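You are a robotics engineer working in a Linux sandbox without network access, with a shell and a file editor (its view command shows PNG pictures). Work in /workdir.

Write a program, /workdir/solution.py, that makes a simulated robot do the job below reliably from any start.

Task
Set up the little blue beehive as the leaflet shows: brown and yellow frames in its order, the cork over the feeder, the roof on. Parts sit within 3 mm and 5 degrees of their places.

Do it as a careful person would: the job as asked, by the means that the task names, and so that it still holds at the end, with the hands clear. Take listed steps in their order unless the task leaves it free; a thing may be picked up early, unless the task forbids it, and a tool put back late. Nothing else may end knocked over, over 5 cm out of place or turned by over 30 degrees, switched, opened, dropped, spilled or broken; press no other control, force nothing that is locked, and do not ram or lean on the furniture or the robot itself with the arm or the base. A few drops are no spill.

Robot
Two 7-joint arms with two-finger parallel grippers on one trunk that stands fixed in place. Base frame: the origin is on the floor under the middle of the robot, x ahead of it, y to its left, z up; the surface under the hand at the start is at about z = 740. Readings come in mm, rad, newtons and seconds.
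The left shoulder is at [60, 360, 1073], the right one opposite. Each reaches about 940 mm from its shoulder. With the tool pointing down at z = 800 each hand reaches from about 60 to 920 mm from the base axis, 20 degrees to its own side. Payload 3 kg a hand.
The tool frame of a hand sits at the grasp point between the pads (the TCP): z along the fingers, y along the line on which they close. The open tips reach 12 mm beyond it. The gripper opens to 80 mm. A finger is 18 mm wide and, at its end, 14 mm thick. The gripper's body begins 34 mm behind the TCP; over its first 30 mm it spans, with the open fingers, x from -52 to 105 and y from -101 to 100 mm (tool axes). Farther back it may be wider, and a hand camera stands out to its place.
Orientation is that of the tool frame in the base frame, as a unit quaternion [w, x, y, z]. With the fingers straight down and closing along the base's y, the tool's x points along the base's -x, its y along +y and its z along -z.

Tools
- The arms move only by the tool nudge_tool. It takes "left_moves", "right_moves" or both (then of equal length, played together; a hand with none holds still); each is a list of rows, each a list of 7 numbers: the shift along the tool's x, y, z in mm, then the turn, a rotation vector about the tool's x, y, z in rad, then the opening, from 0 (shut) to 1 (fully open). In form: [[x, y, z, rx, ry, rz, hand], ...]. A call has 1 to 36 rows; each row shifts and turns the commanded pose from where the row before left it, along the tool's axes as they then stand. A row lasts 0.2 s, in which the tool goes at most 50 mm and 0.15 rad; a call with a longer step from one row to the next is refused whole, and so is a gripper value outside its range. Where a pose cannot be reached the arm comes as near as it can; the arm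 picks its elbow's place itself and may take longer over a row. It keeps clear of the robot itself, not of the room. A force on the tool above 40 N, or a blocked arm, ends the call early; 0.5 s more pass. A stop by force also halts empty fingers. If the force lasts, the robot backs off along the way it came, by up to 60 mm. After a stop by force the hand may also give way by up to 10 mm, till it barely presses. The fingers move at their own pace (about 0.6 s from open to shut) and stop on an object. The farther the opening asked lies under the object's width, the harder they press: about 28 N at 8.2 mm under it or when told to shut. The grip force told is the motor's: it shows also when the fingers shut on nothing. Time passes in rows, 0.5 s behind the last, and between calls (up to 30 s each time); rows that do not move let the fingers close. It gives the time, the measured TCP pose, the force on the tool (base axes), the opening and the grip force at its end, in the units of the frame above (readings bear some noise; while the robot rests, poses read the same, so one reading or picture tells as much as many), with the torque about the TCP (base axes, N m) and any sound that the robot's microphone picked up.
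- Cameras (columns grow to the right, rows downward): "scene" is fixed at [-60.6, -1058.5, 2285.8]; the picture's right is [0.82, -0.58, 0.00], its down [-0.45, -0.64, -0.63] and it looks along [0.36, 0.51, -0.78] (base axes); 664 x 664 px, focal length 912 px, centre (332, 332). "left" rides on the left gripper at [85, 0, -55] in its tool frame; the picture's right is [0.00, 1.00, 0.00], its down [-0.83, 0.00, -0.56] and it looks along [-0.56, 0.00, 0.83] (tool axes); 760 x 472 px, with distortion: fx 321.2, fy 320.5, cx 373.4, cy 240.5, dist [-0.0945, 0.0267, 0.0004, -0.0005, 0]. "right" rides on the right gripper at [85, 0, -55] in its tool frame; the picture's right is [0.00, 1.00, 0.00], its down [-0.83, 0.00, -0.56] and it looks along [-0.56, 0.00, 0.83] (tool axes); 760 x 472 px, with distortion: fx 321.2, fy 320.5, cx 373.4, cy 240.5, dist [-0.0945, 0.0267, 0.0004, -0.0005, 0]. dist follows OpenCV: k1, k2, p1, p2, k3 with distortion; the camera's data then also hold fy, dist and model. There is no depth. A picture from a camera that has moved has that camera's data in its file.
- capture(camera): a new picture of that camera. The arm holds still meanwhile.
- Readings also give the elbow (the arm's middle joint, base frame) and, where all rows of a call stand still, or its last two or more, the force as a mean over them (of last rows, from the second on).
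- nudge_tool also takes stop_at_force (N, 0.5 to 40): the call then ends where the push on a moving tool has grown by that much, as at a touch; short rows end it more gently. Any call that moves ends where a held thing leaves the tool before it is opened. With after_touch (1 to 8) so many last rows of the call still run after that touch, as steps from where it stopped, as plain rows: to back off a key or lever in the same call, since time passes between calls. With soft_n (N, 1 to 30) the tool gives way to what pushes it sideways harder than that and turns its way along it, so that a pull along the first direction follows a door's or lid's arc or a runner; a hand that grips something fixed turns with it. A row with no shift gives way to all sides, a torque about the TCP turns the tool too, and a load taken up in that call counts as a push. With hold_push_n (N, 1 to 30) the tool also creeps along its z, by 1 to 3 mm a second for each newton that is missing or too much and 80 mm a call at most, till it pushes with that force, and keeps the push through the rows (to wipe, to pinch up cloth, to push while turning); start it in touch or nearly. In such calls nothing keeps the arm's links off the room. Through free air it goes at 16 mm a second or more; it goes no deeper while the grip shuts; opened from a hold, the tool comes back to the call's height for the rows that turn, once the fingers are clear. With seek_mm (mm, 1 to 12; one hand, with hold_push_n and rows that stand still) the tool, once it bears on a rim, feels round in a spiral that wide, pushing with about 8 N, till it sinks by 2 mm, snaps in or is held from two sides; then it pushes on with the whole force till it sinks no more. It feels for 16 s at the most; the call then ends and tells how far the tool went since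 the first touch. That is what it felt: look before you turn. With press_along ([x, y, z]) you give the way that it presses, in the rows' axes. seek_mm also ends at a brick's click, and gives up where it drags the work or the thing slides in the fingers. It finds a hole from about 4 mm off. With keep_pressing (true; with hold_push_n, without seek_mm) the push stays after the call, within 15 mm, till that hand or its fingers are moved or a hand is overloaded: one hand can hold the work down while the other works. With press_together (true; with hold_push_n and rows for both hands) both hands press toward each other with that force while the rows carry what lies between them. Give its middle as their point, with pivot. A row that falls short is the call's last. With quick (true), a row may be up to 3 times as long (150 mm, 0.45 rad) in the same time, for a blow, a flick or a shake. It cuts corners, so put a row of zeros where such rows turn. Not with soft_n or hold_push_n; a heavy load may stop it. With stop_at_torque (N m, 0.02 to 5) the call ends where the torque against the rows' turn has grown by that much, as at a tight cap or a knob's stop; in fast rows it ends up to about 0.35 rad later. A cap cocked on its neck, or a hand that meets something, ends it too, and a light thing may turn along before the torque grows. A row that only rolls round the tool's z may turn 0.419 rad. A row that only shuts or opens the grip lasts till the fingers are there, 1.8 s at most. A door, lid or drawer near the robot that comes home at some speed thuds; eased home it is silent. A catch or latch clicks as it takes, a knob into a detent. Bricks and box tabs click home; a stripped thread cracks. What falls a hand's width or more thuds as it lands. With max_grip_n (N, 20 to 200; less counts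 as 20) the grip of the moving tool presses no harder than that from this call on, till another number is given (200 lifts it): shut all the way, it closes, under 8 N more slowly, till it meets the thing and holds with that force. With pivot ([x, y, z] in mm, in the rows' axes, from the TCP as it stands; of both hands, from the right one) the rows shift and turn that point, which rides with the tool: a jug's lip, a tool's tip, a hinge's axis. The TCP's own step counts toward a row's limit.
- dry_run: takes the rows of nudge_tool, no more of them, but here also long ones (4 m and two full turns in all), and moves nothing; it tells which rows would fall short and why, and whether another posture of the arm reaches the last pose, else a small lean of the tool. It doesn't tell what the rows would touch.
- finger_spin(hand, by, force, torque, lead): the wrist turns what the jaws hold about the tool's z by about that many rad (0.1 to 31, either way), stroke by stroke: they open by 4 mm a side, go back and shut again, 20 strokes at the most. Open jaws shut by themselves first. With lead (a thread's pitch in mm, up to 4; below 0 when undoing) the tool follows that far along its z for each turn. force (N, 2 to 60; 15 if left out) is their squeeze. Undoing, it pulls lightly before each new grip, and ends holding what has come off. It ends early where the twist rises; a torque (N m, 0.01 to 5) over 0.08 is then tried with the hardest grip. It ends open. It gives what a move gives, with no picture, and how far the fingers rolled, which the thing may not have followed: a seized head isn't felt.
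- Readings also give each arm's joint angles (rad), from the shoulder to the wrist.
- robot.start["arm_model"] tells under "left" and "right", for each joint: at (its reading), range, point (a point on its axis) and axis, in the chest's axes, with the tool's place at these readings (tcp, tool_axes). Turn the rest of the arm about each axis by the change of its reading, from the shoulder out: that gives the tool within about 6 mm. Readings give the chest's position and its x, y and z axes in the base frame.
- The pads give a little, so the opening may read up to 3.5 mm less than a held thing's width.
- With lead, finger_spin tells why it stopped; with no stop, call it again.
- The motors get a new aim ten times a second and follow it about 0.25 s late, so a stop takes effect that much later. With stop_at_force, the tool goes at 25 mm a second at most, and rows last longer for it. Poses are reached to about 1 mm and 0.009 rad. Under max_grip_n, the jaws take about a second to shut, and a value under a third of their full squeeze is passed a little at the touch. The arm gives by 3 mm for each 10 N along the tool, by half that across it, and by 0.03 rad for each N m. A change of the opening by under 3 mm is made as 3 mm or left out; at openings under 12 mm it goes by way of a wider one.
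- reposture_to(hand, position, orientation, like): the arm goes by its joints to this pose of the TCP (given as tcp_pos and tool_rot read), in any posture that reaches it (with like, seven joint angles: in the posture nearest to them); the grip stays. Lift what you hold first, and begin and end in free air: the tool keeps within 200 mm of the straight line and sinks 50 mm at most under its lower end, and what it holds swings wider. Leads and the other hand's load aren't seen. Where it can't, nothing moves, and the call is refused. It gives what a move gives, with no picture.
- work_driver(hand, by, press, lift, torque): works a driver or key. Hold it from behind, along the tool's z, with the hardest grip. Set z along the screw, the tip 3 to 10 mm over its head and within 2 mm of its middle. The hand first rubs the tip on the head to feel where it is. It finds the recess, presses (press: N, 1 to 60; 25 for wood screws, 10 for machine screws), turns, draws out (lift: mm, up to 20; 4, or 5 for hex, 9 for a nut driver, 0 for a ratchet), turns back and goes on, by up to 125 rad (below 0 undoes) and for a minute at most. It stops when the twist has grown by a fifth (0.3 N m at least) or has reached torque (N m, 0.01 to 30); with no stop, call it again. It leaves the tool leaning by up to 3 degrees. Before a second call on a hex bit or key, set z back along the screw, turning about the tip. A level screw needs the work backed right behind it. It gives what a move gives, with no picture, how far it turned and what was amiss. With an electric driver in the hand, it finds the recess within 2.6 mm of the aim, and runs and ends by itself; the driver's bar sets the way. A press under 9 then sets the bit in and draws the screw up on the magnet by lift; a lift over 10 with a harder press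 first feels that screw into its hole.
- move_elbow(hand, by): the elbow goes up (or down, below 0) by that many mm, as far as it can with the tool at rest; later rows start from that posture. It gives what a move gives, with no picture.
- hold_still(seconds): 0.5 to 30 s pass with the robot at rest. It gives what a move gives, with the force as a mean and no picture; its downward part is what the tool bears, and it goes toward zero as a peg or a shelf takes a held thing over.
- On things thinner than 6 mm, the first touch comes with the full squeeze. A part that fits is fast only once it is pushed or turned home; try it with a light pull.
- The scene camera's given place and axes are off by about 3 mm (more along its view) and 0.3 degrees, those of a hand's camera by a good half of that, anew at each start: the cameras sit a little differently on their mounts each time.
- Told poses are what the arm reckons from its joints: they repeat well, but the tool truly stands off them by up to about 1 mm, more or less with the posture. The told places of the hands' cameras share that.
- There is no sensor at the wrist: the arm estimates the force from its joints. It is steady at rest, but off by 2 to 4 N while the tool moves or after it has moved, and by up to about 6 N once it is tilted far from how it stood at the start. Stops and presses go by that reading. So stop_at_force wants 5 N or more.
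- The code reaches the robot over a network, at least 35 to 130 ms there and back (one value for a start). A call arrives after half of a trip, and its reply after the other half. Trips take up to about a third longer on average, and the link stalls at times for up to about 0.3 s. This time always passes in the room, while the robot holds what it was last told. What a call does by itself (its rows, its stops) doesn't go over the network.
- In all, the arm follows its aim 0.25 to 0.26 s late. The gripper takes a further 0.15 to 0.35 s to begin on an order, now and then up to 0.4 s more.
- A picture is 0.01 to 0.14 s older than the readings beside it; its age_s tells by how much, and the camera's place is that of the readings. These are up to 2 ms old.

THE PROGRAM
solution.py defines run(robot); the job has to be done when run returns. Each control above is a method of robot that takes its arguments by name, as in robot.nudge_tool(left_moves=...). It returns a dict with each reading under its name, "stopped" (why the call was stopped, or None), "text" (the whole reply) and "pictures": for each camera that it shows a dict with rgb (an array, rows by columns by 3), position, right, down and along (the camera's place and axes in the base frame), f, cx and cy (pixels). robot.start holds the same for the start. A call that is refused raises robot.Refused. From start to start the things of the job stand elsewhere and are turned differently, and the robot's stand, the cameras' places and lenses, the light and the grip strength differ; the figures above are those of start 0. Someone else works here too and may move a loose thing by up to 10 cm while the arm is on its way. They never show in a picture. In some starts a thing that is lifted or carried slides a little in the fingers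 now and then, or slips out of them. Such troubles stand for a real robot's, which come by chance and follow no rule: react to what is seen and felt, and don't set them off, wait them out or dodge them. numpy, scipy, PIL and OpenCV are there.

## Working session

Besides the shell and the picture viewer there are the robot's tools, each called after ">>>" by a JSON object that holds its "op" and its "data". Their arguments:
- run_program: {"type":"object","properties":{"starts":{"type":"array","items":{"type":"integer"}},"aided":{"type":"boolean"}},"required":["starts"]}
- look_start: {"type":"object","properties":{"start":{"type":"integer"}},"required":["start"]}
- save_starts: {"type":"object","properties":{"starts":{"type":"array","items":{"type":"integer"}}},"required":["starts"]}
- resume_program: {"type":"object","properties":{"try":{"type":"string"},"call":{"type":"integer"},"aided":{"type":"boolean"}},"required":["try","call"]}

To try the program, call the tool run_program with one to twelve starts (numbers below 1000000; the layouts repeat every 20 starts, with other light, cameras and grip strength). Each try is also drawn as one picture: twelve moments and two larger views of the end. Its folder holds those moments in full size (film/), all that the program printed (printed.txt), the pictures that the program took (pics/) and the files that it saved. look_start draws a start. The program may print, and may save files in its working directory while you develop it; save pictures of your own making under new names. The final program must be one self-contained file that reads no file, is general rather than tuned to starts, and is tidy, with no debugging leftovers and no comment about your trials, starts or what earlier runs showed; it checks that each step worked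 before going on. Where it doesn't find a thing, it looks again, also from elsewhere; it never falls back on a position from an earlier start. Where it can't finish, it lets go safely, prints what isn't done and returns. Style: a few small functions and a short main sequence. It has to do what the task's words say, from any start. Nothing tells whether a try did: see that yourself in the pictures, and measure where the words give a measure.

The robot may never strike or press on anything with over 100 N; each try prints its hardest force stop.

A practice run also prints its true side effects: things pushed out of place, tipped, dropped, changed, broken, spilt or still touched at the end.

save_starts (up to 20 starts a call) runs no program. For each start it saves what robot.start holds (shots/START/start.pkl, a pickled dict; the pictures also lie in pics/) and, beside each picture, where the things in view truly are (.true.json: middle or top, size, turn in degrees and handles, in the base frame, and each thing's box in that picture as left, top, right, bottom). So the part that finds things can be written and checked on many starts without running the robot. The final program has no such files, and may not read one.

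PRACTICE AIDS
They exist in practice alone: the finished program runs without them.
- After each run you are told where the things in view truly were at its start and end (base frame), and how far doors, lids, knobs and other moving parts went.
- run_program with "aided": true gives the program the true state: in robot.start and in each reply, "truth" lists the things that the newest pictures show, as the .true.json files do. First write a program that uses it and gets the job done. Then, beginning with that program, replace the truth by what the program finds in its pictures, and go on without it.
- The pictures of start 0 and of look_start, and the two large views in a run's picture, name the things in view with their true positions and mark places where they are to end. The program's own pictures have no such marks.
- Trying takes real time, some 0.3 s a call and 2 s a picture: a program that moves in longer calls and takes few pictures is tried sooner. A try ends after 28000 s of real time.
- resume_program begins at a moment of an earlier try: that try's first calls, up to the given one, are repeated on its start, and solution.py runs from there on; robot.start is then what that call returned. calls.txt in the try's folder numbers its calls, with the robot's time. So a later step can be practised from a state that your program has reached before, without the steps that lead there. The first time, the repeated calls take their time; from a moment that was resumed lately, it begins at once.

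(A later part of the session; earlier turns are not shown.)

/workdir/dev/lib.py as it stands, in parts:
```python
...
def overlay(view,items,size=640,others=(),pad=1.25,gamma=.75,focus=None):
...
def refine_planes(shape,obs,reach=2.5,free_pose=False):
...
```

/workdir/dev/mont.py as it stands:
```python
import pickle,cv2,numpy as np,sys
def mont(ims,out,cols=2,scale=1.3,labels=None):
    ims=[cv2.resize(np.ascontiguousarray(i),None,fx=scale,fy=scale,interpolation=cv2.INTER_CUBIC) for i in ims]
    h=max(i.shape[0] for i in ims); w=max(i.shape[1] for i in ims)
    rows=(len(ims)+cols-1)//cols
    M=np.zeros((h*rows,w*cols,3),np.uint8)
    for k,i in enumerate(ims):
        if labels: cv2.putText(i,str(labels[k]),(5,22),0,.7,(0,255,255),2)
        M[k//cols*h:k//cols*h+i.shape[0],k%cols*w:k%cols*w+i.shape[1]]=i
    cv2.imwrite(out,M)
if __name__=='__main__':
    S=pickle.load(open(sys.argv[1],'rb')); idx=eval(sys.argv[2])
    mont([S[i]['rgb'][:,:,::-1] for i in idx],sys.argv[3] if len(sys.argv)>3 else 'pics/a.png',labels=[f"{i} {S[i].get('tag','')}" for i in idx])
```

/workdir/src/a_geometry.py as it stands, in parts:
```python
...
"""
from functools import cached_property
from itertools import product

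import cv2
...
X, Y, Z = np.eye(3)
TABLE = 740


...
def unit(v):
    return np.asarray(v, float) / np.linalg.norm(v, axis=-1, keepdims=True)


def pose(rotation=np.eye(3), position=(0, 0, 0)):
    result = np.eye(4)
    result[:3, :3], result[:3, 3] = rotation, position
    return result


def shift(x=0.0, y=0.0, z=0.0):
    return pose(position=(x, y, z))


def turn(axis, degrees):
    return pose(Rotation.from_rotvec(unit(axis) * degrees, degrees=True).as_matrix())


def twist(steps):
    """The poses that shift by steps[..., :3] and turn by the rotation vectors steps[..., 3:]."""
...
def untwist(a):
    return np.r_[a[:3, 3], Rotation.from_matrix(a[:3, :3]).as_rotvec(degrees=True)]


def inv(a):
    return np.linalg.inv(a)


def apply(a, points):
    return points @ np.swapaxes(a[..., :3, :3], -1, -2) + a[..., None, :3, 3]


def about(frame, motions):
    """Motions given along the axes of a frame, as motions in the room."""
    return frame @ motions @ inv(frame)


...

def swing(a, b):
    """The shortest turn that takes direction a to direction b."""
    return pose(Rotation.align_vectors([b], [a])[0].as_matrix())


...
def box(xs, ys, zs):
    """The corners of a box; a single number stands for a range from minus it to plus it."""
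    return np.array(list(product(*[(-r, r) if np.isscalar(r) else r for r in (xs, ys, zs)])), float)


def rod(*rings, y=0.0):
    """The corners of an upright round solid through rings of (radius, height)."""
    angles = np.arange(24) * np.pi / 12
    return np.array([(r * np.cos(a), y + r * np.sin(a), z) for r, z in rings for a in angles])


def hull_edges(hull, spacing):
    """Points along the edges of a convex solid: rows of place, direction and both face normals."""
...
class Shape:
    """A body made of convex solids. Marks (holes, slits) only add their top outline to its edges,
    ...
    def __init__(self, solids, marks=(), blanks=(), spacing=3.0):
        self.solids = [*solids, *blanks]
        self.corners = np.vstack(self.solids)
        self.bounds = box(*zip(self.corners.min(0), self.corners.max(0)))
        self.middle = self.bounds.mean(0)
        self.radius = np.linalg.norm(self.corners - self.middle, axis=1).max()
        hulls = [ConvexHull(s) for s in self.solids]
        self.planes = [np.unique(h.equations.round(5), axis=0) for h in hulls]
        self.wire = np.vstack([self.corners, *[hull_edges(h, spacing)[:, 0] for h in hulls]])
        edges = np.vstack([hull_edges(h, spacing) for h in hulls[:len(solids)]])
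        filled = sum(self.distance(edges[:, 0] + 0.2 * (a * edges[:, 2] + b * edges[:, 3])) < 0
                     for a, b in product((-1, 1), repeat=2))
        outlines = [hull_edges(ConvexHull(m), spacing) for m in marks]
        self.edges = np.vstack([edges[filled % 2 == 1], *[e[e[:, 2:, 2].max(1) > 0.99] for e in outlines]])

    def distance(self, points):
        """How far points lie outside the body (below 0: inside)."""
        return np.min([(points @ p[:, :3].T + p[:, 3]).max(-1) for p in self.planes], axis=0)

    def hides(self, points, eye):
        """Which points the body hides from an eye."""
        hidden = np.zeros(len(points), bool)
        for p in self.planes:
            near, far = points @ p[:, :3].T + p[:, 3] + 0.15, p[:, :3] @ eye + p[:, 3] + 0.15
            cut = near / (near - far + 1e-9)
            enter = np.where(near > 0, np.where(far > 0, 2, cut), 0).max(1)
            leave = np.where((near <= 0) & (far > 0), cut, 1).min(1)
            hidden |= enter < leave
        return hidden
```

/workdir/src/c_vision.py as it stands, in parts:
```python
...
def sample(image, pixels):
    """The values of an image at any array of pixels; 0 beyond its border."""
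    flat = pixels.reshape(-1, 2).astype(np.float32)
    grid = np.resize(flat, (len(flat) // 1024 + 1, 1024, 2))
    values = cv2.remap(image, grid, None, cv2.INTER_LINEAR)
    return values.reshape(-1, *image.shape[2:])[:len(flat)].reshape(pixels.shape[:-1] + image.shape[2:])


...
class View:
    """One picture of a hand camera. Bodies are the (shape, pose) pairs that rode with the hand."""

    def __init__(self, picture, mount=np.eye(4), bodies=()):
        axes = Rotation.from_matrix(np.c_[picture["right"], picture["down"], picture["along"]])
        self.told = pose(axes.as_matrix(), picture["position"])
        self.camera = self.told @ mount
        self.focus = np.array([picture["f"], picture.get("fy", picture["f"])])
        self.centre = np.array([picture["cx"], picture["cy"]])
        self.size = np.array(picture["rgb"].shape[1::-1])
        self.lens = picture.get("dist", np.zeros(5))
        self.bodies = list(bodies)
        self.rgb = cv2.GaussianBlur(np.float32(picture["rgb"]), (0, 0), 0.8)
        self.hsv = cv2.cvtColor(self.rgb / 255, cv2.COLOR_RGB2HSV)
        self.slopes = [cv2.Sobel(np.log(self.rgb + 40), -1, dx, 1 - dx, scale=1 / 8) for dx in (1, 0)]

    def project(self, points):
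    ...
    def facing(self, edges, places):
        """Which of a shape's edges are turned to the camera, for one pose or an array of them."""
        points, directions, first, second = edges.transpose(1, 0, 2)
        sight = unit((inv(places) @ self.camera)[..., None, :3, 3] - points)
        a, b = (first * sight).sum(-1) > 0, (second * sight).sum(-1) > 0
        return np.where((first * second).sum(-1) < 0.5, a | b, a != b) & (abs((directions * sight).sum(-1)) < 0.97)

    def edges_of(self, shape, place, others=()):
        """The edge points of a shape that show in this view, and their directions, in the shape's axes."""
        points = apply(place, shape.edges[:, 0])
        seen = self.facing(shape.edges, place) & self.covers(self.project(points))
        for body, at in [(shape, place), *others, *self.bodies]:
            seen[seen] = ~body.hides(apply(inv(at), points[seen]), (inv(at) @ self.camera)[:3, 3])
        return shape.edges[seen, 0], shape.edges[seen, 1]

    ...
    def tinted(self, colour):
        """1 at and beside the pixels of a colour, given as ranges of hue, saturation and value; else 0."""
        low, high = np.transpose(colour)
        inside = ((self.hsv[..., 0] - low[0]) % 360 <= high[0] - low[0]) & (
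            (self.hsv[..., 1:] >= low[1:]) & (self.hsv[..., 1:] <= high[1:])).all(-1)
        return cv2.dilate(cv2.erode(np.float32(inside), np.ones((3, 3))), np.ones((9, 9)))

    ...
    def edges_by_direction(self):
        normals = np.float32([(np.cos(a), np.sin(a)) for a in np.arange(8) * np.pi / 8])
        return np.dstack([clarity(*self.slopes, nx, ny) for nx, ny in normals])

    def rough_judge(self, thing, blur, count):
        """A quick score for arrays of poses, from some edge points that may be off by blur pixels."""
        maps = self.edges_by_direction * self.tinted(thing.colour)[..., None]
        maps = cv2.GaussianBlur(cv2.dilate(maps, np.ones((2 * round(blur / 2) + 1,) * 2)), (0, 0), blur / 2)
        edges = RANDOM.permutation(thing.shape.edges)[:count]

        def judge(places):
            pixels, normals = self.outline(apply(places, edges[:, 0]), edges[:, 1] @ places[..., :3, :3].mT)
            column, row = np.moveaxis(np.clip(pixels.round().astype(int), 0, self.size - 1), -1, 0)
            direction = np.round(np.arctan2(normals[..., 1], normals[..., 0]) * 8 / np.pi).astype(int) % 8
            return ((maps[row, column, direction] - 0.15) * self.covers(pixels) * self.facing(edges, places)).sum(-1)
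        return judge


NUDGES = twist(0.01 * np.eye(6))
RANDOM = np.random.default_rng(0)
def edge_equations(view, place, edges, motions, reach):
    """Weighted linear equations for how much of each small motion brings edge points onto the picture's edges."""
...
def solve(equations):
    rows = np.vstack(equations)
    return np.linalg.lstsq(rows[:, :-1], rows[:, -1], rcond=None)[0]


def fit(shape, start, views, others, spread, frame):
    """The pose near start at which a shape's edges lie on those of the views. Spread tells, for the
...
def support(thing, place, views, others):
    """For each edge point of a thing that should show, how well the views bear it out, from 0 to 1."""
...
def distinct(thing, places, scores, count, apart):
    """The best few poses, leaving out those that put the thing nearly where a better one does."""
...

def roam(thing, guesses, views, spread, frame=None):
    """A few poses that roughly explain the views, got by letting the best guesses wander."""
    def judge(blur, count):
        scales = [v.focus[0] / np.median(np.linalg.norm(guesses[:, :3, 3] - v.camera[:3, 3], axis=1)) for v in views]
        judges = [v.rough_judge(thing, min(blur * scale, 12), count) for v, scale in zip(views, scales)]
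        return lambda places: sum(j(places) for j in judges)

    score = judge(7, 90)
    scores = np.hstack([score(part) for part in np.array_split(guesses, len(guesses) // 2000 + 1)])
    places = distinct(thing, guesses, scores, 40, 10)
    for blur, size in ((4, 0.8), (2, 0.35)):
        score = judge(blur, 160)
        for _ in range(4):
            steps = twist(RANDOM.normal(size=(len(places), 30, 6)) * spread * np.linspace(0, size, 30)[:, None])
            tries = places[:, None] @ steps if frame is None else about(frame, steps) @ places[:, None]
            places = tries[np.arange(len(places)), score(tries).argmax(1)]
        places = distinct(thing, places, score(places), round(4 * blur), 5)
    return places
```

```bash
cd /workdir && python3 - <<'E'
s=open('src/a_geometry.py').read()
s=s.replace("from functools import cached_property\nfrom itertools import product\n","from collections import namedtuple\nfrom functools import cached_property\nfrom itertools import islice, product\n")
s=s.replace("TABLE = 740\n","HERE = np.eye(4)\nTABLE = 740\n")
s=s.replace('''def swing(a, b):''','''def angle(a, b):
    return np.degrees(np.arccos(np.clip(unit(a) @ unit(b), -1, 1)))


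def swing(a, b):''')
s=s.replace("self.wire = np.vstack([self.corners, *[hull_edges(h, spacing)[:, 0] for h in hulls]])",
"self.wire = np.vstack([np.vstack([h.points, h.points.mean(0), hull_edges(h, spacing)[:, 0]]) for h in hulls])")
s=s.replace('''    def hides(self''','''    def nearest(self, points, limit):
        """The least distance of any point from the body, if that is under limit."""
        close = points[(abs(points - self.middle) < self.bounds[-1] - self.middle + limit).all(1)]
        return self.distance(close).min(initial=limit)

    def hides(self''')
s+='''

def clearance(bodies, others, limit=8.0):
    """The least distance, up to limit, from some (shape, pose) pairs to others and to the table."""
    least = min(limit, *[apply(place, shape.corners)[:, 2].min() - TABLE for shape, place in bodies])
    for (a, first), (b, second) in product(bodies, others):
        between = inv(second) @ first
        if np.linalg.norm(apply(between, a.middle) - b.middle) < a.radius + b.radius + limit:
            least = min(least, b.nearest(apply(between, a.wire), limit), a.nearest(apply(inv(between), b.wire), limit))
    return least
'''
open('src/a_geometry.py','w').write(s)
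E
cat > src/b_models.py <<'E'


# ---------------------------------------------------------------- the kit
# The hive's axes: origin under the middle of its body, entrance toward -x, feeder toward -y.

def pair(solid, axis):
    """A solid and its mirror image across an axis."""
    return [solid, solid * (1 - 2 * axis)]


HIVE = Shape(
    [box(69, 133, (0, 16)), *pair(box((59, 69), 133, (16, 119)), X), *pair(box(59, (119, 133), (16, 119)), Y),
     *pair(box((50, 59), 119, (16, 106)), X), box(50, (-71, -66), (16, 49)), box((-105, -69), 60, (0, 10)),
     *pair(box((-79, -77), (20, 34.5), (10, 55)), Y)],
    blanks=[*pair(rod((3, 119), (3, 130), (1.5, 133), y=126), Y), *pair(box((50, 59), (-74, 119), (106, 112)), X),
            *pair(box((-77, -69), (27, 34.5), (10, 55)), Y)], spacing=4)
BOARD = Shape(
    [box(175, 470, (-12, 0)), box((-74, -46), (-420, -350), (0, 20)), box((-146, -112), (-373, -339), (0, 34)),
     *[box((x, x + 9), (-435, -195), (76, 88)) for x in (-9, 100)],
     *[box((x, x + 9), (y, y + 10), (0, 76)) for x in (-9, 100) for y in (-435, -205)]], spacing=8)
FEEDER = Shape([*pair(box(48, (19, 22), (0, 74)), Y), *pair(box((45, 48), 19, (0, 74)), X), box(45, 19, (0, 41))])
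LID = Shape([box(48, 22, (4, 7.5)), box(6, 8.5, (7.5, 26))], blanks=[box(44, 18, (0, 4))],
            marks=[m for x in (15, 22, 29, 36) for m in pair(box((x - 1.5, x + 1.5), 14, (7, 7.5)), X)])
FRAME = Shape([box(58, 8, (82, 91)), *pair(box((39, 46), 6, (0, 82)), X), box(39, 6, (0, 6))],
              blanks=[box(39, 2, (6, 82))])
GATE = Shape([box(3, 25, (0, 92)), box((-20, -3), 13, (66, 91))])
CROWN = Shape([box(69, 133, (0, 8)), box(60, (-36, -22), (8, 30)), box(60, (62, 76), (8, 30))], spacing=4,
              marks=[rod((r, 0), (r, 8), y=y) for r, y in ((3.8, -126), (3.8, 126), (12.2, -90), (8.7, 22))])
CORK = Shape([rod((17, 8), (17, 23), (15.5, 24)), rod((11, 0), (11, 8))])
PLUG = Shape([rod((13, 30), (13, 45), (11.5, 46)), rod((7.5, 22), (7.5, 30)), rod((5, 0), (5, 22))])
ROOF = Shape([box(80.5, 144.5, (0, 44)), box(10, 50, (44, 64))], spacing=4)

FINGER = Shape([box(9, (0, 14), (-6, 12)), np.vstack([box(9.5, (0, 15), (-6, -5)), box(10.5, (8, 27), (-42, -34))])])
PALM = Shape([np.vstack([box(17, 97, (-36, -35)), box(21, 103, (-60, -48)), box(31, 101, (-100, -88))]),
              rod((47, -100), (55, -260)), box((-53, -25), 16, (-98, -53))], spacing=6)
CAMERA = Shape([box((68, 106), 16, (-82, -42)), box((20, 70), 8, (-105, -62))], spacing=6)

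# Ranges of hue, saturation and value.
ANY = (0, 360), (0, 1), (0, 1)
GREEN = (65, 150), (0.25, 1), (0.06, 1)
PALE = (0, 360), (0, 0.35), (0.3, 1)
BROWN = (-10, 34), (0.15, 1), (0.04, 1)
YELLOW = (39, 70), (0.25, 1), (0.15, 1)
ORANGE = (2, 24), (0.4, 1), (0.35, 1)
WOOD = (22, 65), (0.1, 0.72), (0.25, 1)
RED = (-20, 10), (0.25, 1), (0.15, 1)

RACK_SLOTS = np.array([shift(50, -215 - 40 * k, 6) for k in range(6)])
BROWN_SLOTS, YELLOW_SLOTS = (69, 7, -24), (100, 38, -55)

Grip = namedtuple("Grip", "pose width cost")


def hand_bodies(tool, opening):
    """The fingers, the palm and the camera as (shape, pose) pairs."""
    return [*[(FINGER, tool @ turn(Z, side) @ shift(y=opening / 2)) for side in (0, 180)], (PALM, tool), (CAMERA, tool)]


def pinches(points, across, width, leans, depth=9, toward=-Z, cost=0.0):
    """Grips that close along an axis, with the finger tips depth beyond any of some points."""
    for point, lean, side in product(points, leans, (1, -1)):
        along = turn(across, lean)[:3, :3] @ toward
        axes = np.c_[np.cross(side * across, along), side * across, along]
        yield Grip(pose(axes, point + (depth - 12) * along), width, cost)


class Thing:
    """Something on the table, and where it was last seen. It looks the same after each of its
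    turns, and may be found upright or in one of its other rests."""

    def __init__(self, name, shape, colour, turns=1, rests=()):
        self.name, self.shape, self.colour, self.rests = name, shape, colour, np.array([HERE, *rests])
        self.turns = [turn(Z, 360 * k / turns) for k in range(turns)]
        self.place, self.base, self.fitted = None, None, False

    @property
    def middle(self):
        return apply(self.place, self.shape.middle)[0]

    def goes(self, base, seat, stops, *grips):
        """Makes this a part with a seat on a base. On its way down it is aimed anew at each stop."""
        self.base, self.seat, self.stops = base, shift(*seat), [shift(*stop) for stop in stops]
        self.grips = [grip for kind in grips for grip in kind]
        return self


def unpack(hive):
    """The parts in the leaflet's order."""
    slight, wide, round_about = range(-20, 21, 10), range(-35, 36, 7), range(0, 360, 15)
    feeder = Thing("feeder", FEEDER, GREEN, 2).goes(
        hive, (0, -95, 16), [(0, 0, 120), (0, 0, 40)],
        pinches([(x, 20.5, 71) for x in (-30, 30)], Y, 3, wide),
        pinches([(x, 20.5, 74) for x in (-32, 0, 32)], Y, 3, wide, depth=8, cost=1))
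    lid = Thing("feeder lid", LID, PALE, 2).goes(
        feeder, (0, 0, 70), [(0, 0, 50), (0, 0, 10)],
        pinches([(0, 0, 21)], X, 12, slight), pinches([(0, 0, 21)], Y, 17, slight, cost=0.5))
    frames = [Thing(name, FRAME, colour, 2, [turn(X, 90)]).goes(
        hive, (0, y, 24), [(0, 0, 110), (0, 0, 18)],
        *[pinches([(x, 0, z)], Y, 16, wide, cost=abs(x) / 12 + (z - 93) / 3) for x in (0, 15, 30) for z in (93, 95)],
        *[pinches([(x, 0, z)], Y, 16, wide, cost=abs(x) / 12 + (z - 93) / 3) for x in (-15, -30) for z in (93, 95)])
        for name, colour, slots in (("brown frame", BROWN, BROWN_SLOTS), ("yellow frame", YELLOW, YELLOW_SLOTS))
        for y in slots]
    lying = [turn(Y, -78), turn(Y, -55), turn(Y, 90), turn(Y, -90) @ turn(Z, 65), turn(Y, -90) @ turn(Z, -65)]
    gate = Thing("entrance gate", GATE, ORANGE, 1, lying).goes(
        hive, (-73, 0, 10), [(-10, 0, 62), (0, 0, 52)],
        pinches([(-13.5, 0, 82)], Y, 26, range(-60, 1, 15)),
        pinches([(-14, 0, 79)], Y, 26, range(-135, -60, 15), depth=7),
        pinches([(0, 0, z) for z in (25, 45, 60)], Y, 50, round_about, depth=4),
        *[pinches([(0, 19 * s, z) for z in (20, 40)], X, 6, range(-45, 46, 15), toward=-s * Y) for s in (1, -1)])
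    crown = Thing("crown board", CROWN, WOOD).goes(
        hive, (0, 0, 119), [(0, 0, 40), (0, 0, 19)],
        pinches([(0, -29, 22)], Y, 14, slight), pinches([(0, 69, 22)], Y, 14, slight, cost=6))
    cork = Thing("cork", CORK, WOOD, 12, [turn(Y, 90), turn(Y, 180)]).goes(
        crown, (0, -90, 0), [(0, 0, 35), (0, 0, 13)], pinches([(0, 0, 20)], Y, 34, slight),
        pinches([(0, 0, 10)], Y, 34, range(75, 286, 15), depth=4))
    plug = Thing("queen cell plug", PLUG, RED, 12, [turn(Y, 78), turn(Y, 180)]).goes(
        crown, (0, 22, -22), [(0, 0, 40), (0, 0, 13)], pinches([(0, 0, 42)], Y, 26, slight),
        pinches([(0, 0, 19)], Y, 15, range(75, 286, 15), depth=5))
    roof = Thing("roof", ROOF, PALE, 2).goes(
        crown, (0, 0, -6), [(0, 0, 60), (0, 0, 42)], pinches([(0, 0, 56)], X, 20, slight))
    return [feeder, lid, *frames, gate, crown, cork, plug, roof]
E
python3 - <<'E'
s=open('/workdir/src/c_vision.py').read()
s=s.replace("mount=np.eye(4)","mount=HERE")
s=s.replace('''    def rough_judge(self, thing, blur, count):
        """A quick score for arrays of poses, from some edge points that may be off by blur pixels."""
        maps = self.edges_by_direction * self.tinted(thing.colour)[..., None]
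''','''    def pixels_per_mm(self, points):
        return self.focus[0] / np.median(np.linalg.norm(points - self.camera[:3, 3], axis=-1))

    def bustle(self, thing, points):
        """How many edges of a thing's colour lie around each point."""
        edges = self.edges_by_direction.max(-1) ** 2 * self.tinted(thing.colour)
        blur = 0.5 * thing.shape.radius * self.pixels_per_mm(points)
        return sample(cv2.GaussianBlur(edges, (0, 0), blur), self.project(points))

    def rough_judge(self, thing, blur, count):
        """A quick score for arrays of poses, from some edge points that may be off by blur pixels."""
        maps = self.edges_by_direction * self.tinted(thing.colour)[..., None]
''')
s=s[:s.index("def roam(")]+'''def roam(thing, guesses, views, spread, frame):
    """A few poses that roughly explain the views, got by letting the best guesses wander."""
    def judge(blur, count):
        judges = [v.rough_judge(thing, min(blur * v.pixels_per_mm(guesses[:, :3, 3]), 12), count) for v in views]
        return lambda places: sum(j(places) for j in judges)

    score, count = judge(7, 70), 40 if len(guesses) > 1000 else 12
    scores = np.hstack([score(some) for some in np.array_split(guesses, len(guesses) // 1000 + 1)])
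    places = distinct(thing, guesses, scores, count, 8)
    for blur, size in ((4, 1.0), (2, 0.4)):
        score = judge(blur, 140)
        for _ in range(4):
            steps = twist(RANDOM.normal(size=(len(places), 30, 6)) * spread * np.linspace(0, size, 30)[:, None])
            tries = places[:, None] @ steps if frame is None else about(frame, steps) @ places[:, None]
            places = tries[np.arange(len(places)), score(tries).argmax(1)]
        places = distinct(thing, places, score(places), count * blur // 14, 4)
    return places


def recognise(thing, guesses, views, others, spread, frame=None):
    """The best pose of a thing in the views, and its mean support. The first guess is tried as it is, too."""
    results = []
    for start in (guesses[0], *roam(thing, guesses, views, spread, frame)):
        place = fit(thing.shape, start, views, others, spread, start if frame is None else frame)
        values = support(thing, place, views, others)
        overlap = max(0, -2.5 - clearance([(thing.shape, place)], others))
        values = values * np.exp(-overlap / 4)
        results.append(((values - 0.15).sum(), values.sum() / (len(values) + 5), place))
    _, quality, place = max(results, key=lambda result: result[0])
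    return place, quality


def scatter(thing, views, low, high, count=30000):
    """Guesses of a thing at rest between two corners, most of them where its colour has many edges."""
    rests = thing.rests[RANDOM.integers(len(thing.rests), size=count)]
    places = twist(np.outer(RANDOM.uniform(0, 360, count), np.eye(6)[5])) @ rests @ shift(*-thing.shape.middle)
    spots = RANDOM.uniform(low, high, size=(count, 3))
    weights = sum(view.bustle(thing, spots + Z * thing.shape.middle[2]) for view in views) ** 3 + 1e-12
    places[:, :3, 3] += RANDOM.choice(spots, count, p=weights / weights.sum())
    places[:, 2, 3] -= apply(places, thing.shape.corners)[..., 2].min(1) - spots[:, 2]
    return places


def calibrate(hive, views):
    """How a camera truly sits on its mount, and the hive's pose, from views of it with different wrist turns."""
    start = shift(*hive[:2, 3], TABLE + 12) @ turn(Z, untwist(hive)[5])
    total, stiffness = np.zeros(12), 1.5 / np.array([5, 5, 0.2, 0.05, 0.05, 3, 2, 2, 2, 0.4, 0.4, 0.4])
    for reach in (8, 8, 6, 6, 4, 4, 3, 3, 2, 2, 2, 2):
        hive, equations = start @ twist(total[:6]), [np.c_[np.diag(stiffness), -stiffness * total]]
        for view in views:
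            view.camera = view.told @ twist(total[6:])
            motions = np.vstack([about(hive, NUDGES), about(view.camera, inv(NUDGES))])
            equations.append(edge_equations(view, hive, view.edges_of(HIVE, hive), motions, reach))
        total += solve(equations)
    return twist(total[6:]), hive
'''
open('/workdir/src/c_vision.py','w').write(s)
E
cat > dev/det.py <<'E'
from lib import *
import time
NAME={'feeder':'hive feeder','cork':'cork bung','roof':'hive roof','hive':'hive body'}
def loose(t): 
    a=np.degrees(4/t.shape.radius); return np.array([4,4,4,a,a,a])
def load(f,verbose=True):
    S=pickle.load(open(f+'/shots.pkl','rb')); T={t['name']:t for s in S for t in s['truth'] if 'centre' in t}
    V=[View(s,HERE,hand_bodies(s['tcp'],s['width'])) for s in S]; others=[]; ims=[]
    hive=Thing('hive',HIVE,ANY); parts=unpack(hive); board=Thing('board',BOARD,ANY)
    t0=time.time(); vs=[V[1],V[16]]
    p,q=recognise(hive,scatter(hive,vs,(500,-250,752),(900,250,752)),vs,[],np.array([5,5,1,.2,.2,2]))
    for idx in (range(0,15),range(15,24)):
        m,h=calibrate(p,[V[idx[0]+k] for k in (2,3,4)])
        for i in idx: V[i].camera=V[i].told@m
        hive.place=h
        print(f[-7:],'hive',f'{time.time()-t0:.1f}s',round(q,2),(hive.middle-T['hive body']['centre']).round(1),untwist(m))
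    board.place=hive.place@shift(40); known=[hive,board]
    for t in parts:
        t0=time.time(); others=[(k.shape,k.place) for k in known]
        vs=[V[i] for i in ((15,16) if t.name in('crown board','roof') else (0,1))]
        G=board.place@RACK_SLOTS if t.shape is FRAME else scatter(t,vs,(350,-700,740),(950,650,754))
        t.place,q=recognise(t,G,vs,others,loose(t)); known.append(t)
        if t.shape is FRAME: print('   ',t.name,t.middle.round(1),round(q,2),end=''); continue
        n=NAME.get(t.name,t.name); e=t.middle-T[n]['centre']; t1=time.time()
        vs=[v for v,s in zip(V,S) if s['tag']==n]
        G=t.place@twist(RANDOM.normal(size=(300,6))*loose(t)*np.linspace(0,2,300)[:,None])
        t.place,q2=recognise(t,G,vs,others,loose(t))
        print('\n   ' if 'gate' in n else '   ',n,f'{t1-t0:.1f}s',e.round(0),round(q,2),f'| {time.time()-t1:.1f}s',(t.middle-T[n]['centre']).round(1),'tilt',round(angle(t.place[:3,2],Z)),T[n]['tilt'],round(q2,2))
        ims+=[overlay(v,[(t.shape,t.place)],240) for v in vs]
    pickle.dump([k.place for k in known],open(f+'/places.pkl','wb'))
    return ims
if __name__=='__main__':
    ims=[i for f in sys.argv[2:] for i in load(f)]
    mont(ims,sys.argv[1],14,.6)
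E
cd dev && export OMP_NUM_THREADS=1 OPENBLAS_NUM_THREADS=1; (timeout 550 python3 det.py ../pics/a.png ../runs/006_start0 ../runs/006_start14 ../runs/007_start3 ../runs/007_start6 > /tmp/a.txt 2>&1 & timeout 550 python3 det.py ../pics/b.png ../runs/007_start{9,10,15,16} > /tmp/b.txt 2>&1; wait); cat /tmp/a.txt /tmp/b.txt
```

```text
_start0 hive 6.6s 0.53 [0.2 0.  0.5] [ 0.52 -0.26 -0.85 -0.12 -0.05 -0.08]
_start0 hive 7.2s 0.53 [ 0.2 -0.4  0.6] [ 0.85 -0.87  4.86  0.14 -0.04 -0.1 ]
    hive feeder 3.9s [-1.  1.  0.] 0.46 | 1.0s [0.6 0.2 0.2] tilt 8 8 0.53
    feeder lid 4.1s [-2.  1.  2.] 0.63 | 1.1s [-0.2 -0.8  1.4] tilt 17 16 0.77
    brown frame [ 795.3 -306.3  803.1] 0.53    brown frame [ 796.5 -305.7  802.3] 0.42    brown frame [ 798.5 -305.2  801.7] 0.41    yellow frame [ 793.7 -506.2  802.8] 0.46    yellow frame [ 793.7 -506.2  802.8] 0.28    yellow frame [ 793.8 -506.2  802.8] 0.28
    entrance gate 4.4s [-1.  0.  1.] 0.62 | 1.1s [ 0.8 -0.8  0.1] tilt 53 54 0.63
    crown board 5.5s [-1. -1. -1.] 0.68 | 1.4s [-0.4 -0.3 -1. ] tilt 0 0 0.69
    cork bung 4.8s [  24. -119.   20.] 0.39 | 1.0s [  14.8 -129.4   26.5] tilt 88 0 0.2
    queen cell plug 4.4s [ 4. -4.  7.] 0.21 | 1.1s [ 2.3 -4.8 14.1] tilt 170 0 0.18
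    hive roof 4.9s [-1. -1. -1.] 0.55 | 1.3s [ 0.6 -0.2 -2.5] tilt 0 0 0.49
start14 hive 6.2s 0.53 [0.  1.1 0.5] [-0.73  0.27  1.83 -0.11 -0.03  0.03]
start14 hive 6.8s 0.53 [-0.3  0.8  0.5] [ 0.44  0.6   1.86 -0.06  0.15  0.05]
    hive feeder 4.5s [ 1.  2. -3.] 0.33 | 1.1s [-0.5  0.4 -1. ] tilt 9 9 0.47
    feeder lid 4.3s [1. 0. 1.] 0.61 | 1.2s [-0.5  0.8  2.7] tilt 13 10 0.66
    brown frame [ 796.9 -155.8  803.2] 0.55    brown frame [ 796.1 -236.6  802.3] 0.42    brown frame [ 796.9 -155.8  803.2] 0.33    yellow frame [ 795.4 -275.5  803.6] 0.33    yellow frame [ 795.6 -276.2  803.3] 0.16    yellow frame [ 796.  -275.9  802.8] 0.12
    entrance gate 4.3s [-0.  0. -1.] 0.49 | 1.2s [ 0.3  0.3 -1. ] tilt 91 90 0.49
    crown board 5.4s [-1.  0.  0.] 0.59 | 1.4s [-1.3  0.6 -1.1] tilt 1 0 0.57
    cork bung 4.1s [46.  7.  4.] 0.03 | 1.3s [46.4  6.4  4.3] tilt 170 0 0.02
    queen cell plug 4.3s [ 1. -1.  1.] 0.45 | 0.8s [ 0.5  0.2 -0.9] tilt 2 0 0.55
    hive roof 4.3s [-0. -0. -0.] 0.54 | 1.0s [ 0.4  0.8 -3.5] tilt 0 0 0.32
_start3 hive 6.2s 0.46 [0.4 0.3 0.5] [-0.93  0.07 -3.29 -0.18  0.11  0.16]
_start3 hive 6.7s 0.46 [ 0.3 -0.4  0.5] [ 0.87 -1.18 -1.   -0.05  0.15  0.02]
    hive feeder 4.4s [ 1. -0. -0.] 0.54 | 1.1s [ 0.8  0.1 -0.9] tilt 0 0 0.6
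    feeder lid 4.5s [-0. -1.  1.] 0.71 | 1.1s [-0.4 -0.2  0.8] tilt 10 10 0.71
    brown frame [ 745.9 -205.2  802.2] 0.55    brown frame [ 745.7 -245.   802.6] 0.43    brown frame [ 745.7 -205.1  802.6] 0.37    yellow frame [ 745.8 -404.9  802.7] 0.36    yellow frame [ 746.5 -403.9  802.5] 0.23    yellow frame [ 748.7 -408.5  802. ] 0.35
    entrance gate 4.1s [315.  51.  29.] 0.37 | 0.9s [315.4  49.3  29. ] tilt 93 75 0.0
    crown board 5.7s [ 0. -1. -1.] 0.65 | 1.5s [ 0.2 -0.9 -0.3] tilt 0 0 0.59
    cork bung 4.4s [-1. 74.  2.] 0.03 | 0.9s [-0.2 73.4  2.8] tilt 171 0 0.02
    queen cell plug 4.5s [13.  2.  9.] 0.21 | 1.1s [14.6  1.4  9.2] tilt 170 90 0.17
    hive roof 5.2s [ 1.  0. -2.] 0.61 | 1.3s [ 1.3  0.  -3.5] tilt 1 0 0.33
_start6 hive 6.2s 0.55 [ 1.1 -0.3  0.5] [ 0.35  0.7  -2.1   0.02  0.09 -0.03]
_start6 hive 6.7s 0.55 [ 0.6 -0.6  0.5] [ 0.22 -1.67  1.25 -0.05  0.   -0.03]
    hive feeder 4.4s [ 2. -0.  1.] 0.49 | 1.2s [ 1.2 -0.5  0.2] tilt 1 0 0.53
    feeder lid 4.3s [0. 0. 1.] 0.68 | 1.1s [ 0.5 -0.   1.3] tilt 11 11 0.69
    brown frame [ 796.4 -255.6  803.4] 0.44    brown frame [ 797.  -255.5  802.9] 0.29    brown frame [ 796.7 -255.5  803.3] 0.27    yellow frame [ 797.  -456.3  802.7] 0.44    yellow frame [ 804.1 -457.5  801.7] 0.3    yellow frame [ 797.  -457.5  802. ] 0.28
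    entrance gate 4.3s [ 1. -0. -1.] 0.41 | 1.1s [ 1.5 -0.2 -0.6] tilt 90 90 0.44
    crown board 4.2s [ 1. -1. -0.] 0.62 | 1.1s [ 0.8 -0.4  0.8] tilt 0 0 0.58
    cork bung 4.2s [21. 39.  1.] 0.03 | 1.1s [20.7 39.9  1.3] tilt 177 0 0.01
    queen cell plug 4.6s [ 2. -1. 15.] 0.22 | 1.2s [-1.  -0.2 14.8] tilt 158 0 0.23
    hive roof 5.0s [ 2. -0. -2.] 0.61 | 1.3s [ 1.5 -0.2 -3.1] tilt 1 0 0.29
_start9 hive 6.3s 0.58 [-0.5  0.4  0.5] [-0.59 -1.8  -1.85 -0.11 -0.02  0.07]
_start9 hive 6.9s 0.58 [-0.7 -0.6  0.5] [-0.47  0.51  1.38 -0.04  0.04  0.1 ]
    hive feeder 4.1s [-1.  1. -1.] 0.46 | 1.1s [-0.1 -0.  -1. ] tilt 8 8 0.5
    feeder lid 4.3s [-0.  1.  0.] 0.63 | 0.9s [-0.8 -0.4  1.2] tilt 21 20 0.68
    brown frame [ 744.5 -153.8  802.6] 0.54    brown frame [ 744.5 -153.8  802.6] 0.33    brown frame [ 744.4 -153.8  802.6] 0.33    yellow frame [ 744.3 -273.7  803.2] 0.34    yellow frame [ 742.5 -350.9  802.4] 0.42    yellow frame [ 744.7 -354.3  802.8] 0.34
    entrance gate 4.1s [-0. -0. -0.] 0.45 | 1.0s [-0.1  0.2 -1.7] tilt 65 65 0.52
    crown board 5.2s [-0. -1. -1.] 0.65 | 1.5s [-0.1 -0.9 -0.8] tilt 6 5 0.64
    cork bung 4.3s [88.  7. 11.] 0.0 | 1.0s [91.8  9.8 12.5] tilt 173 0 0.03
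    queen cell plug 4.5s [-0.  1.  4.] 0.5 | 1.0s [ 1.  -0.6 -1. ] tilt 6 0 0.42
    hive roof 5.0s [ 0. -1. -2.] 0.62 | 1.2s [ 0.9  0.1 -2.9] tilt 0 0 0.41
start10 hive 6.1s 0.55 [ 0.2 -0.8  0.5] [ 0.34 -0.31 -1.12  0.02  0.23  0.05]
start10 hive 6.7s 0.55 [-1.3 -0.   0.6] [-0.73 -1.98  3.35 -0.12 -0.08  0.01]
    hive feeder 4.5s [ 0. -1.  0.] 0.45 | 1.1s [ 0.1 -1.5 -1. ] tilt 0 0 0.46
    feeder lid 4.4s [-0. -1.  1.] 0.58 | 1.1s [-0.2 -1.3  0.9] tilt 1 0 0.64
    brown frame [ 845.5 -255.7  803. ] 0.46    brown frame [ 845.6 -255.6  802.7] 0.3    brown frame [ 845.6 -255.7  802.1] 0.3    yellow frame [ 845.7 -456.   803. ] 0.43    yellow frame [ 845.7 -456.   802.9] 0.26    yellow frame [ 845.  -456.   802.1] 0.28
    entrance gate 4.3s [ 0. -2. -2.] 0.4 | 1.1s [ 0.3 -2.2 -0.9] tilt 65 65 0.58
    crown board 5.3s [-2.  0. -0.] 0.61 | 1.4s [-2.2 -0.2 -0.4] tilt 4 4 0.6
    cork bung 4.3s [163. 572. -10.] 0.0 | 0.9s [162.8 572.   -9.5] tilt 0 0 0.0
    queen cell plug 5.1s [-0. -0. -1.] 0.35 | 1.0s [ 0.3 -0.9 -0.8] tilt 1 0 0.34
    hive roof 4.4s [-1.  1. -2.] 0.59 | 1.0s [-0.3 -0.1 -3.3] tilt 1 0 0.29
start15 hive 6.5s 0.46 [-0.6  0.9  0.5] [ 0.14 -0.47  2.06 -0.22  0.2   0.05]
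start15 hive 7.1s 0.46 [-0.   0.9  0.5] [ 1.46 -2.6   3.13 -0.06  0.1  -0.06]
    hive feeder 4.2s [-0.  2. -2.] 0.38 | 1.0s [-0.2  1.  -1.3] tilt 0 0 0.5
    feeder lid 4.3s [-1.  1.  2.] 0.61 | 1.1s [-0.8  0.4  1.6] tilt 12 10 0.67
    brown frame [ 795.6 -103.7  802.1] 0.43    brown frame [ 795.5 -104.   802.2] 0.27    brown frame [ 783.5 -103.6  801.7] 0.25    yellow frame [ 792.6 -263.7  805.9] 0.3    yellow frame [ 793.3 -263.3  805.5] 0.22    yellow frame [ 793.1 -264.2  803.7] 0.22
    entrance gate 4.5s [-2. -1.  1.] 0.55 | 1.1s [-0.6  1.1 -1.3] tilt 74 75 0.31
    crown board 5.7s [-1.  0. -0.] 0.63 | 1.5s [-0.3  0.8 -0.9] tilt 0 0 0.61
    cork bung 4.2s [342.  51.  14.] 0.24 | 0.8s [342.5  50.5  13.9] tilt 90 0 0.0
    queen cell plug 4.2s [-0.  1. -2.] 0.5 | 1.1s [ 0.7  0.9 -1.7] tilt 3 0 0.55
    hive roof 5.3s [-1.  1. -0.] 0.52 | 1.3s [ 0.7  1.5 -2.8] tilt 0 0 0.37
start16 hive 6.6s 0.6 [-0.2 -0.1  0.5] [-0.22  0.98  0.39 -0.23  0.15  0.09]
start16 hive 7.2s 0.6 [-0.1 -0.3  0.5] [-0.33 -1.04 -3.07 -0.24 -0.12 -0.05]
    hive feeder 4.8s [-1. -1. -1.] 0.47 | 1.0s [-0.1 -0.6 -1.1] tilt 22 22 0.57
    feeder lid 4.3s [-0. -0.  2.] 0.67 | 1.1s [-0.2 -0.4  1.1] tilt 1 0 0.7
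    brown frame [ 745.  -244.9  802.5] 0.43    brown frame [ 744.9 -285.1  802.7] 0.46    brown frame [ 744.9 -205.   803.3] 0.55    yellow frame [ 745.7 -405.   802.8] 0.41    yellow frame [ 746.4 -404.   802.4] 0.27    yellow frame [ 747.6 -403.5  800.4] 0.26
    entrance gate 4.4s [-1. -0. -2.] 0.36 | 1.1s [-0.4 -0.4 -2. ] tilt 85 86 0.51
    crown board 3.8s [-1.  0.  0.] 0.67 | 1.0s [ 0.1  0.4 -0.4] tilt 0 0 0.67
    cork bung 3.8s [-7. 91. -1.] 0.01 | 1.0s [-8.7 92.7 -1. ] tilt 166 0 0.01
    queen cell plug 3.9s [-1.  0.  2.] 0.4 | 0.9s [1.6 0.5 0.7] tilt 6 0 0.42
    hive roof 5.0s [-1.  1. -1.] 0.63 | 1.4s [ 0.3  0.  -2.9] tilt 1 0 0.26
```

```bash
cd /workdir/dev && python3 - <<'E'
from lib import *
ims=[]
for f in ('007_start6','007_start10','007_start16'):
    S=pickle.load(open(f'../runs/{f}/shots.pkl','rb')); P=pickle.load(open(f'../runs/{f}/places.pkl','rb'))
    V=[View(s,HERE,hand_bodies(s['tcp'],s['width'])) for s in S]
    m,h=calibrate(P[0],V[17:20])
    for v in V: v.camera=v.told@m
    T={t['name']:t for s in S for t in s['truth'] if 'centre' in t}
    p=shift(*T['hive roof']['centre'])@turn(Z,T['hive roof']['yaw']+90)@shift(z=-32)
    ims+=[overlay(V[i],[(ROOF,p)],640,pad=1.05) for i in (22,23)]
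mont(ims,'../pics/a.png',3,1)
E
```

```text
(no output)
```

View /workdir/pics/a.png

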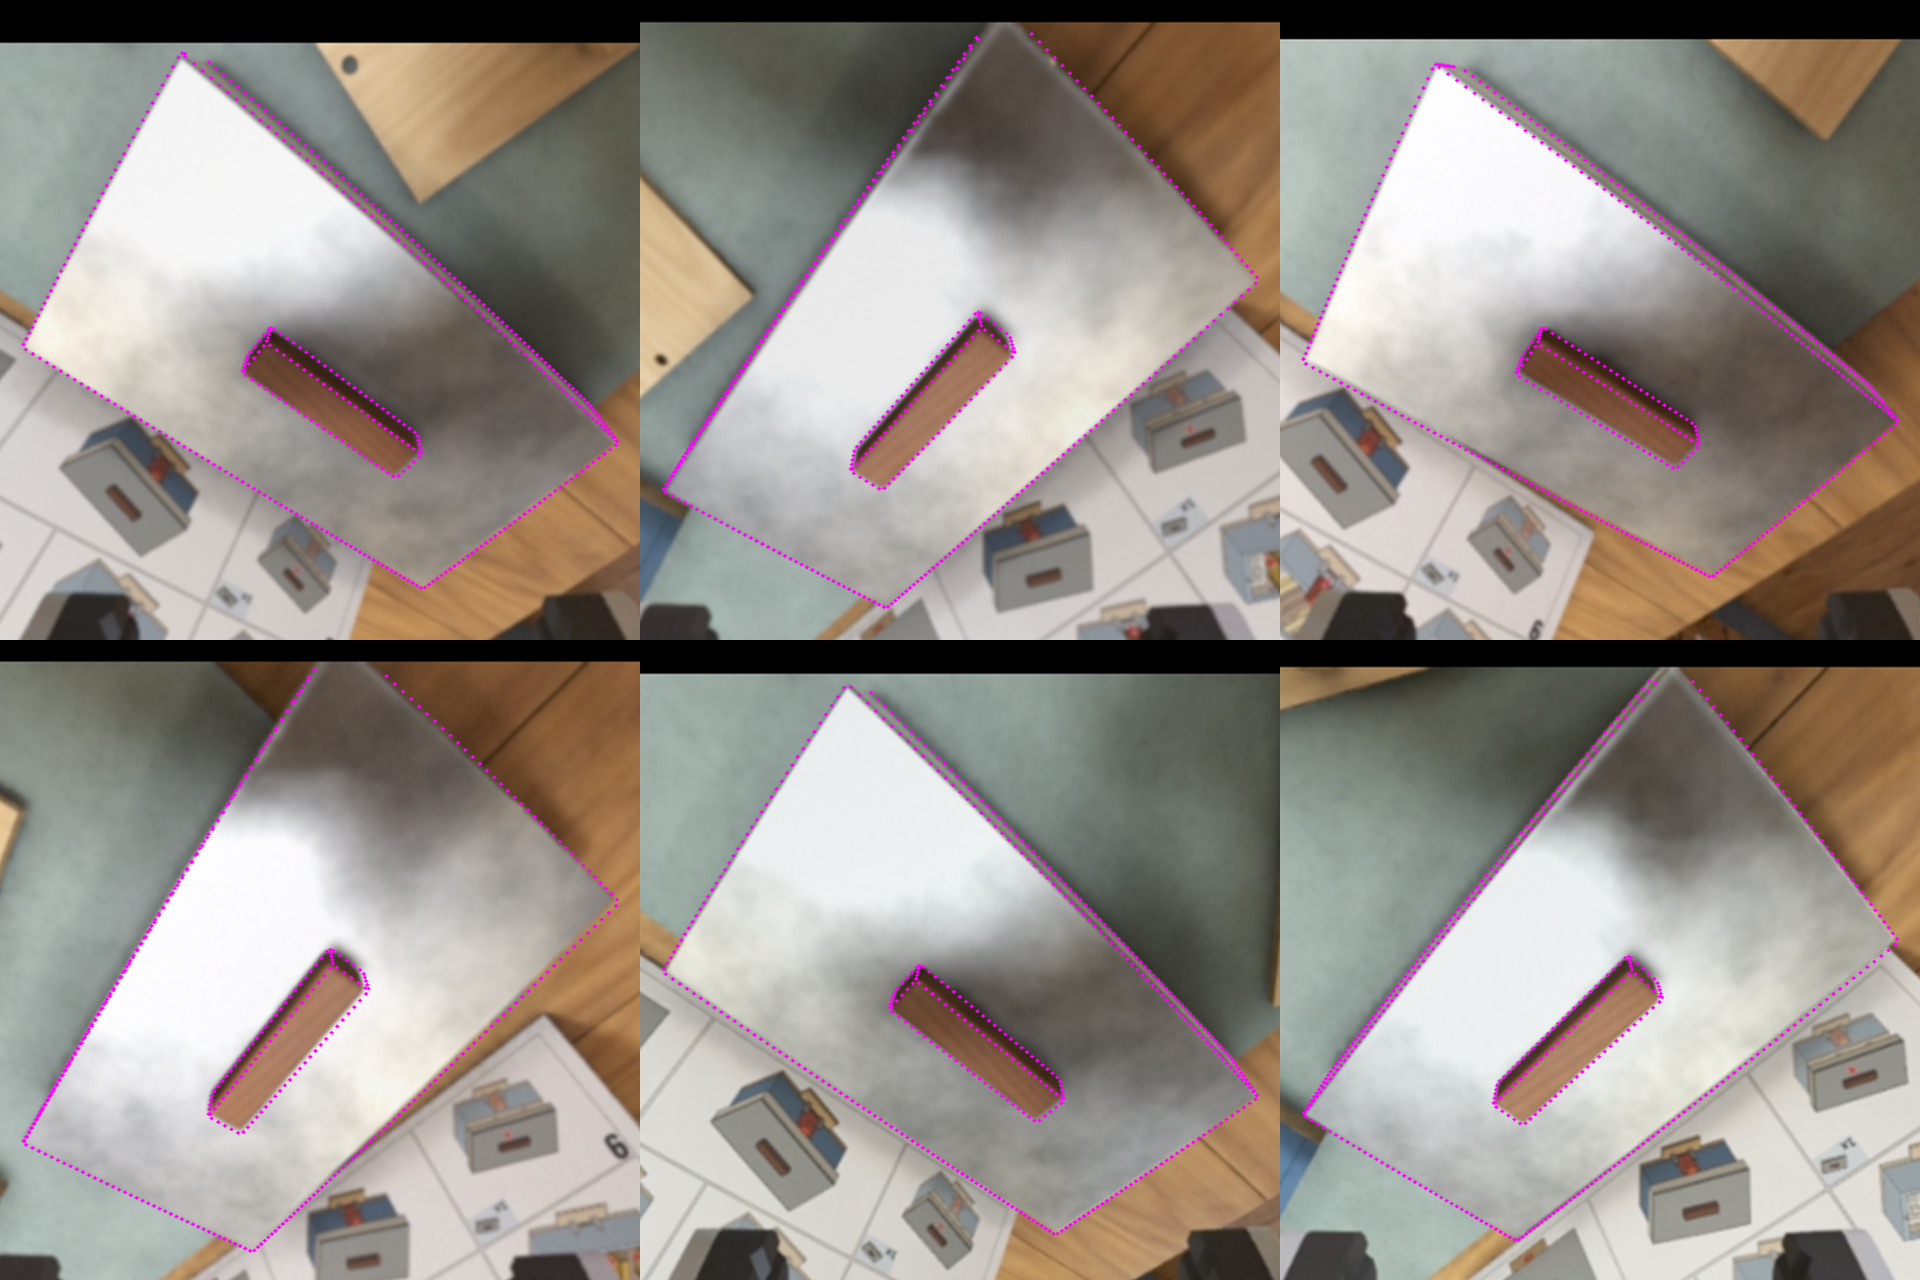

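```bash
cd /workdir/dev && sed -i 's/(first \* second).sum(-1) < 0.5/(first * second).sum(-1) < 0.6/' ../src/c_vision.py && python3 - <<'E'
from lib import *
obs={k:[] for k in ('roof','cork','plug','crown','lid','feeder','gate','frame','hive','board')}
for f in sorted(glob.glob('../runs/00[67]*')):
    S=pickle.load(open(f'{f}/shots.pkl','rb')); P=pickle.load(open(f'{f}/places.pkl','rb'))
    V=[View(s,HERE,hand_bodies(s['tcp'],s['width'])) for s in S]
    for idx in (range(0,15),range(15,24)):
        m,h=calibrate(P[0],[V[idx[0]+k] for k in (2,3,4)])
        for i in idx: V[i].camera=V[i].told@m
        obs['hive']+=[(V[idx[0]+k],h,()) for k in (2,3,4)]
    T={t['name']:t for s in S for t in s['truth'] if 'centre' in t}
    p=shift(*T['hive roof']['centre'])@turn(Z,T['hive roof']['yaw']+90)@shift(z=-32)
    vs=[V[i] for i in (15,16,22,23)]
    p=fit(ROOF,p,vs,(),[2,2,.01,.01,.01,1],p); obs['roof']+=[(v,p,()) for v in vs]
    for k,n,sh,ii in (('cork','cork bung',CORK,(11,12)),('plug','queen cell plug',PLUG,(13,14))):
        if T[n]['tilt']==0:
            p=shift(*T[n]['centre'])@shift(*-sh.middle); vs=[V[i] for i in ii]
            p=fit(sh,p,vs,(),[2,2,.01,.01,.01,.01],p); obs[k]+=[(v,p,()) for v in vs]
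    for k,n,sh,j,ii in (('lid','feeder lid',LID,3,(7,8)),('feeder','hive feeder',FEEDER,2,(5,6)),('gate','entrance gate',GATE,10,(9,10)),('crown','crown board',CROWN,11,(20,21))):
        p=P[j].copy(); d=T[n]['centre']-apply(p,sh.middle)[0]
        if abs(d).max()>5: continue
        p[2,3]+=d[2]; vs=[V[i] for i in ii]; p=fit(sh,p,vs,(),[2,2,.01,1,1,1],shift(*T[n]['centre'])); obs[k]+=[(v,p,()) for v in vs]
for k,sh in (('roof',ROOF),('cork',CORK),('plug',PLUG),('lid',LID),('feeder',FEEDER),('gate',GATE),('crown',CROWN),('hive',HIVE)):
    print(k); refine_planes(sh,obs[k],3)
mont([overlay(v,[(sh,p)],320) for k,sh in (('cork',CORK),('plug',PLUG),('gate',GATE)) for v,p,_ in obs[k][:12]],'../pics/a.png',6,1)
E
```

```text
roof
   x -80.5>-80.0 -10>-9.7 10>10.6 80.5>79.9
   y -144.5>-144.0 -50>-49.3 50>49.3 144.5>144.4
   z 0>-4.0 44>43.3 64>61.2
cork
   z 8>7.8?
   r -1>-0.2 8>-0.1 23>0.2
plug
   z 0>4.5? 30>29.2?
   r -1>-0.3 0>-0.2 30>-0.6 45>-0.4
lid
   x -48>-48.1 -37.5>-37.5 -34.5>-34.6 -30.5>-30.4 -27.5>-27.5 -23.5>-23.2 -20.5>-20.4 -16.5>-16.1 -13.5>-13.2 -6>-6.2 6>6.0 13.5>13.3 16.5>16.1 20.5>20.5 23.5>23.3 27.5>27.6 30.5>30.5 34.5>34.8 37.5>37.6 48>48.5
   y -22>-22.2 -14>-14.7 -8.5>-8.7 8.5>8.6 14>14.7 22>22.3
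   z 4>6.7 7.5>8.1 26>25.1
feeder
   x -48>-47.7 -45>-45.0 45>45.0 48>47.8
   y -22>-21.9 -19>-19.0 19>19.1 22>22.0
   z 0>0.5 41>44.7 74>73.3
gate
   x -20>-19.3 -3>-2.6 3>2.4
   y -25>-25.0 -13>-12.5 13>12.7 25>25.0
   z 0>0.1 66>67.6 91>90.9 92>91.7
crown
   x -69>-69.3 -60>-59.8 60>59.9 69>69.1
   y -133>-132.9 -36>-36.1 -22>-22.7 62>61.6 76>75.5 133>133.6
   z 0>5.9 8>7.5 30>28.5
   r 8>-0.2
hive
   x -105>-105.2 -79>-79.1 -77>-76.3 -69>-68.9 -59>-59.0 -50>-49.7 50>49.6 59>59.0 69>69.0
   y -133>-132.9 -119>-119.0 -71>-70.9 -66>-66.0 -60>-59.7 -34.5>-33.6 -20>-20.1 20>19.8 34.5>33.9 60>60.0 119>119.0 133>133.0
   z 0>-3.3 10>10.0 16>17.1 49>48.7 55>55.9? 106>105.9 119>118.9
```

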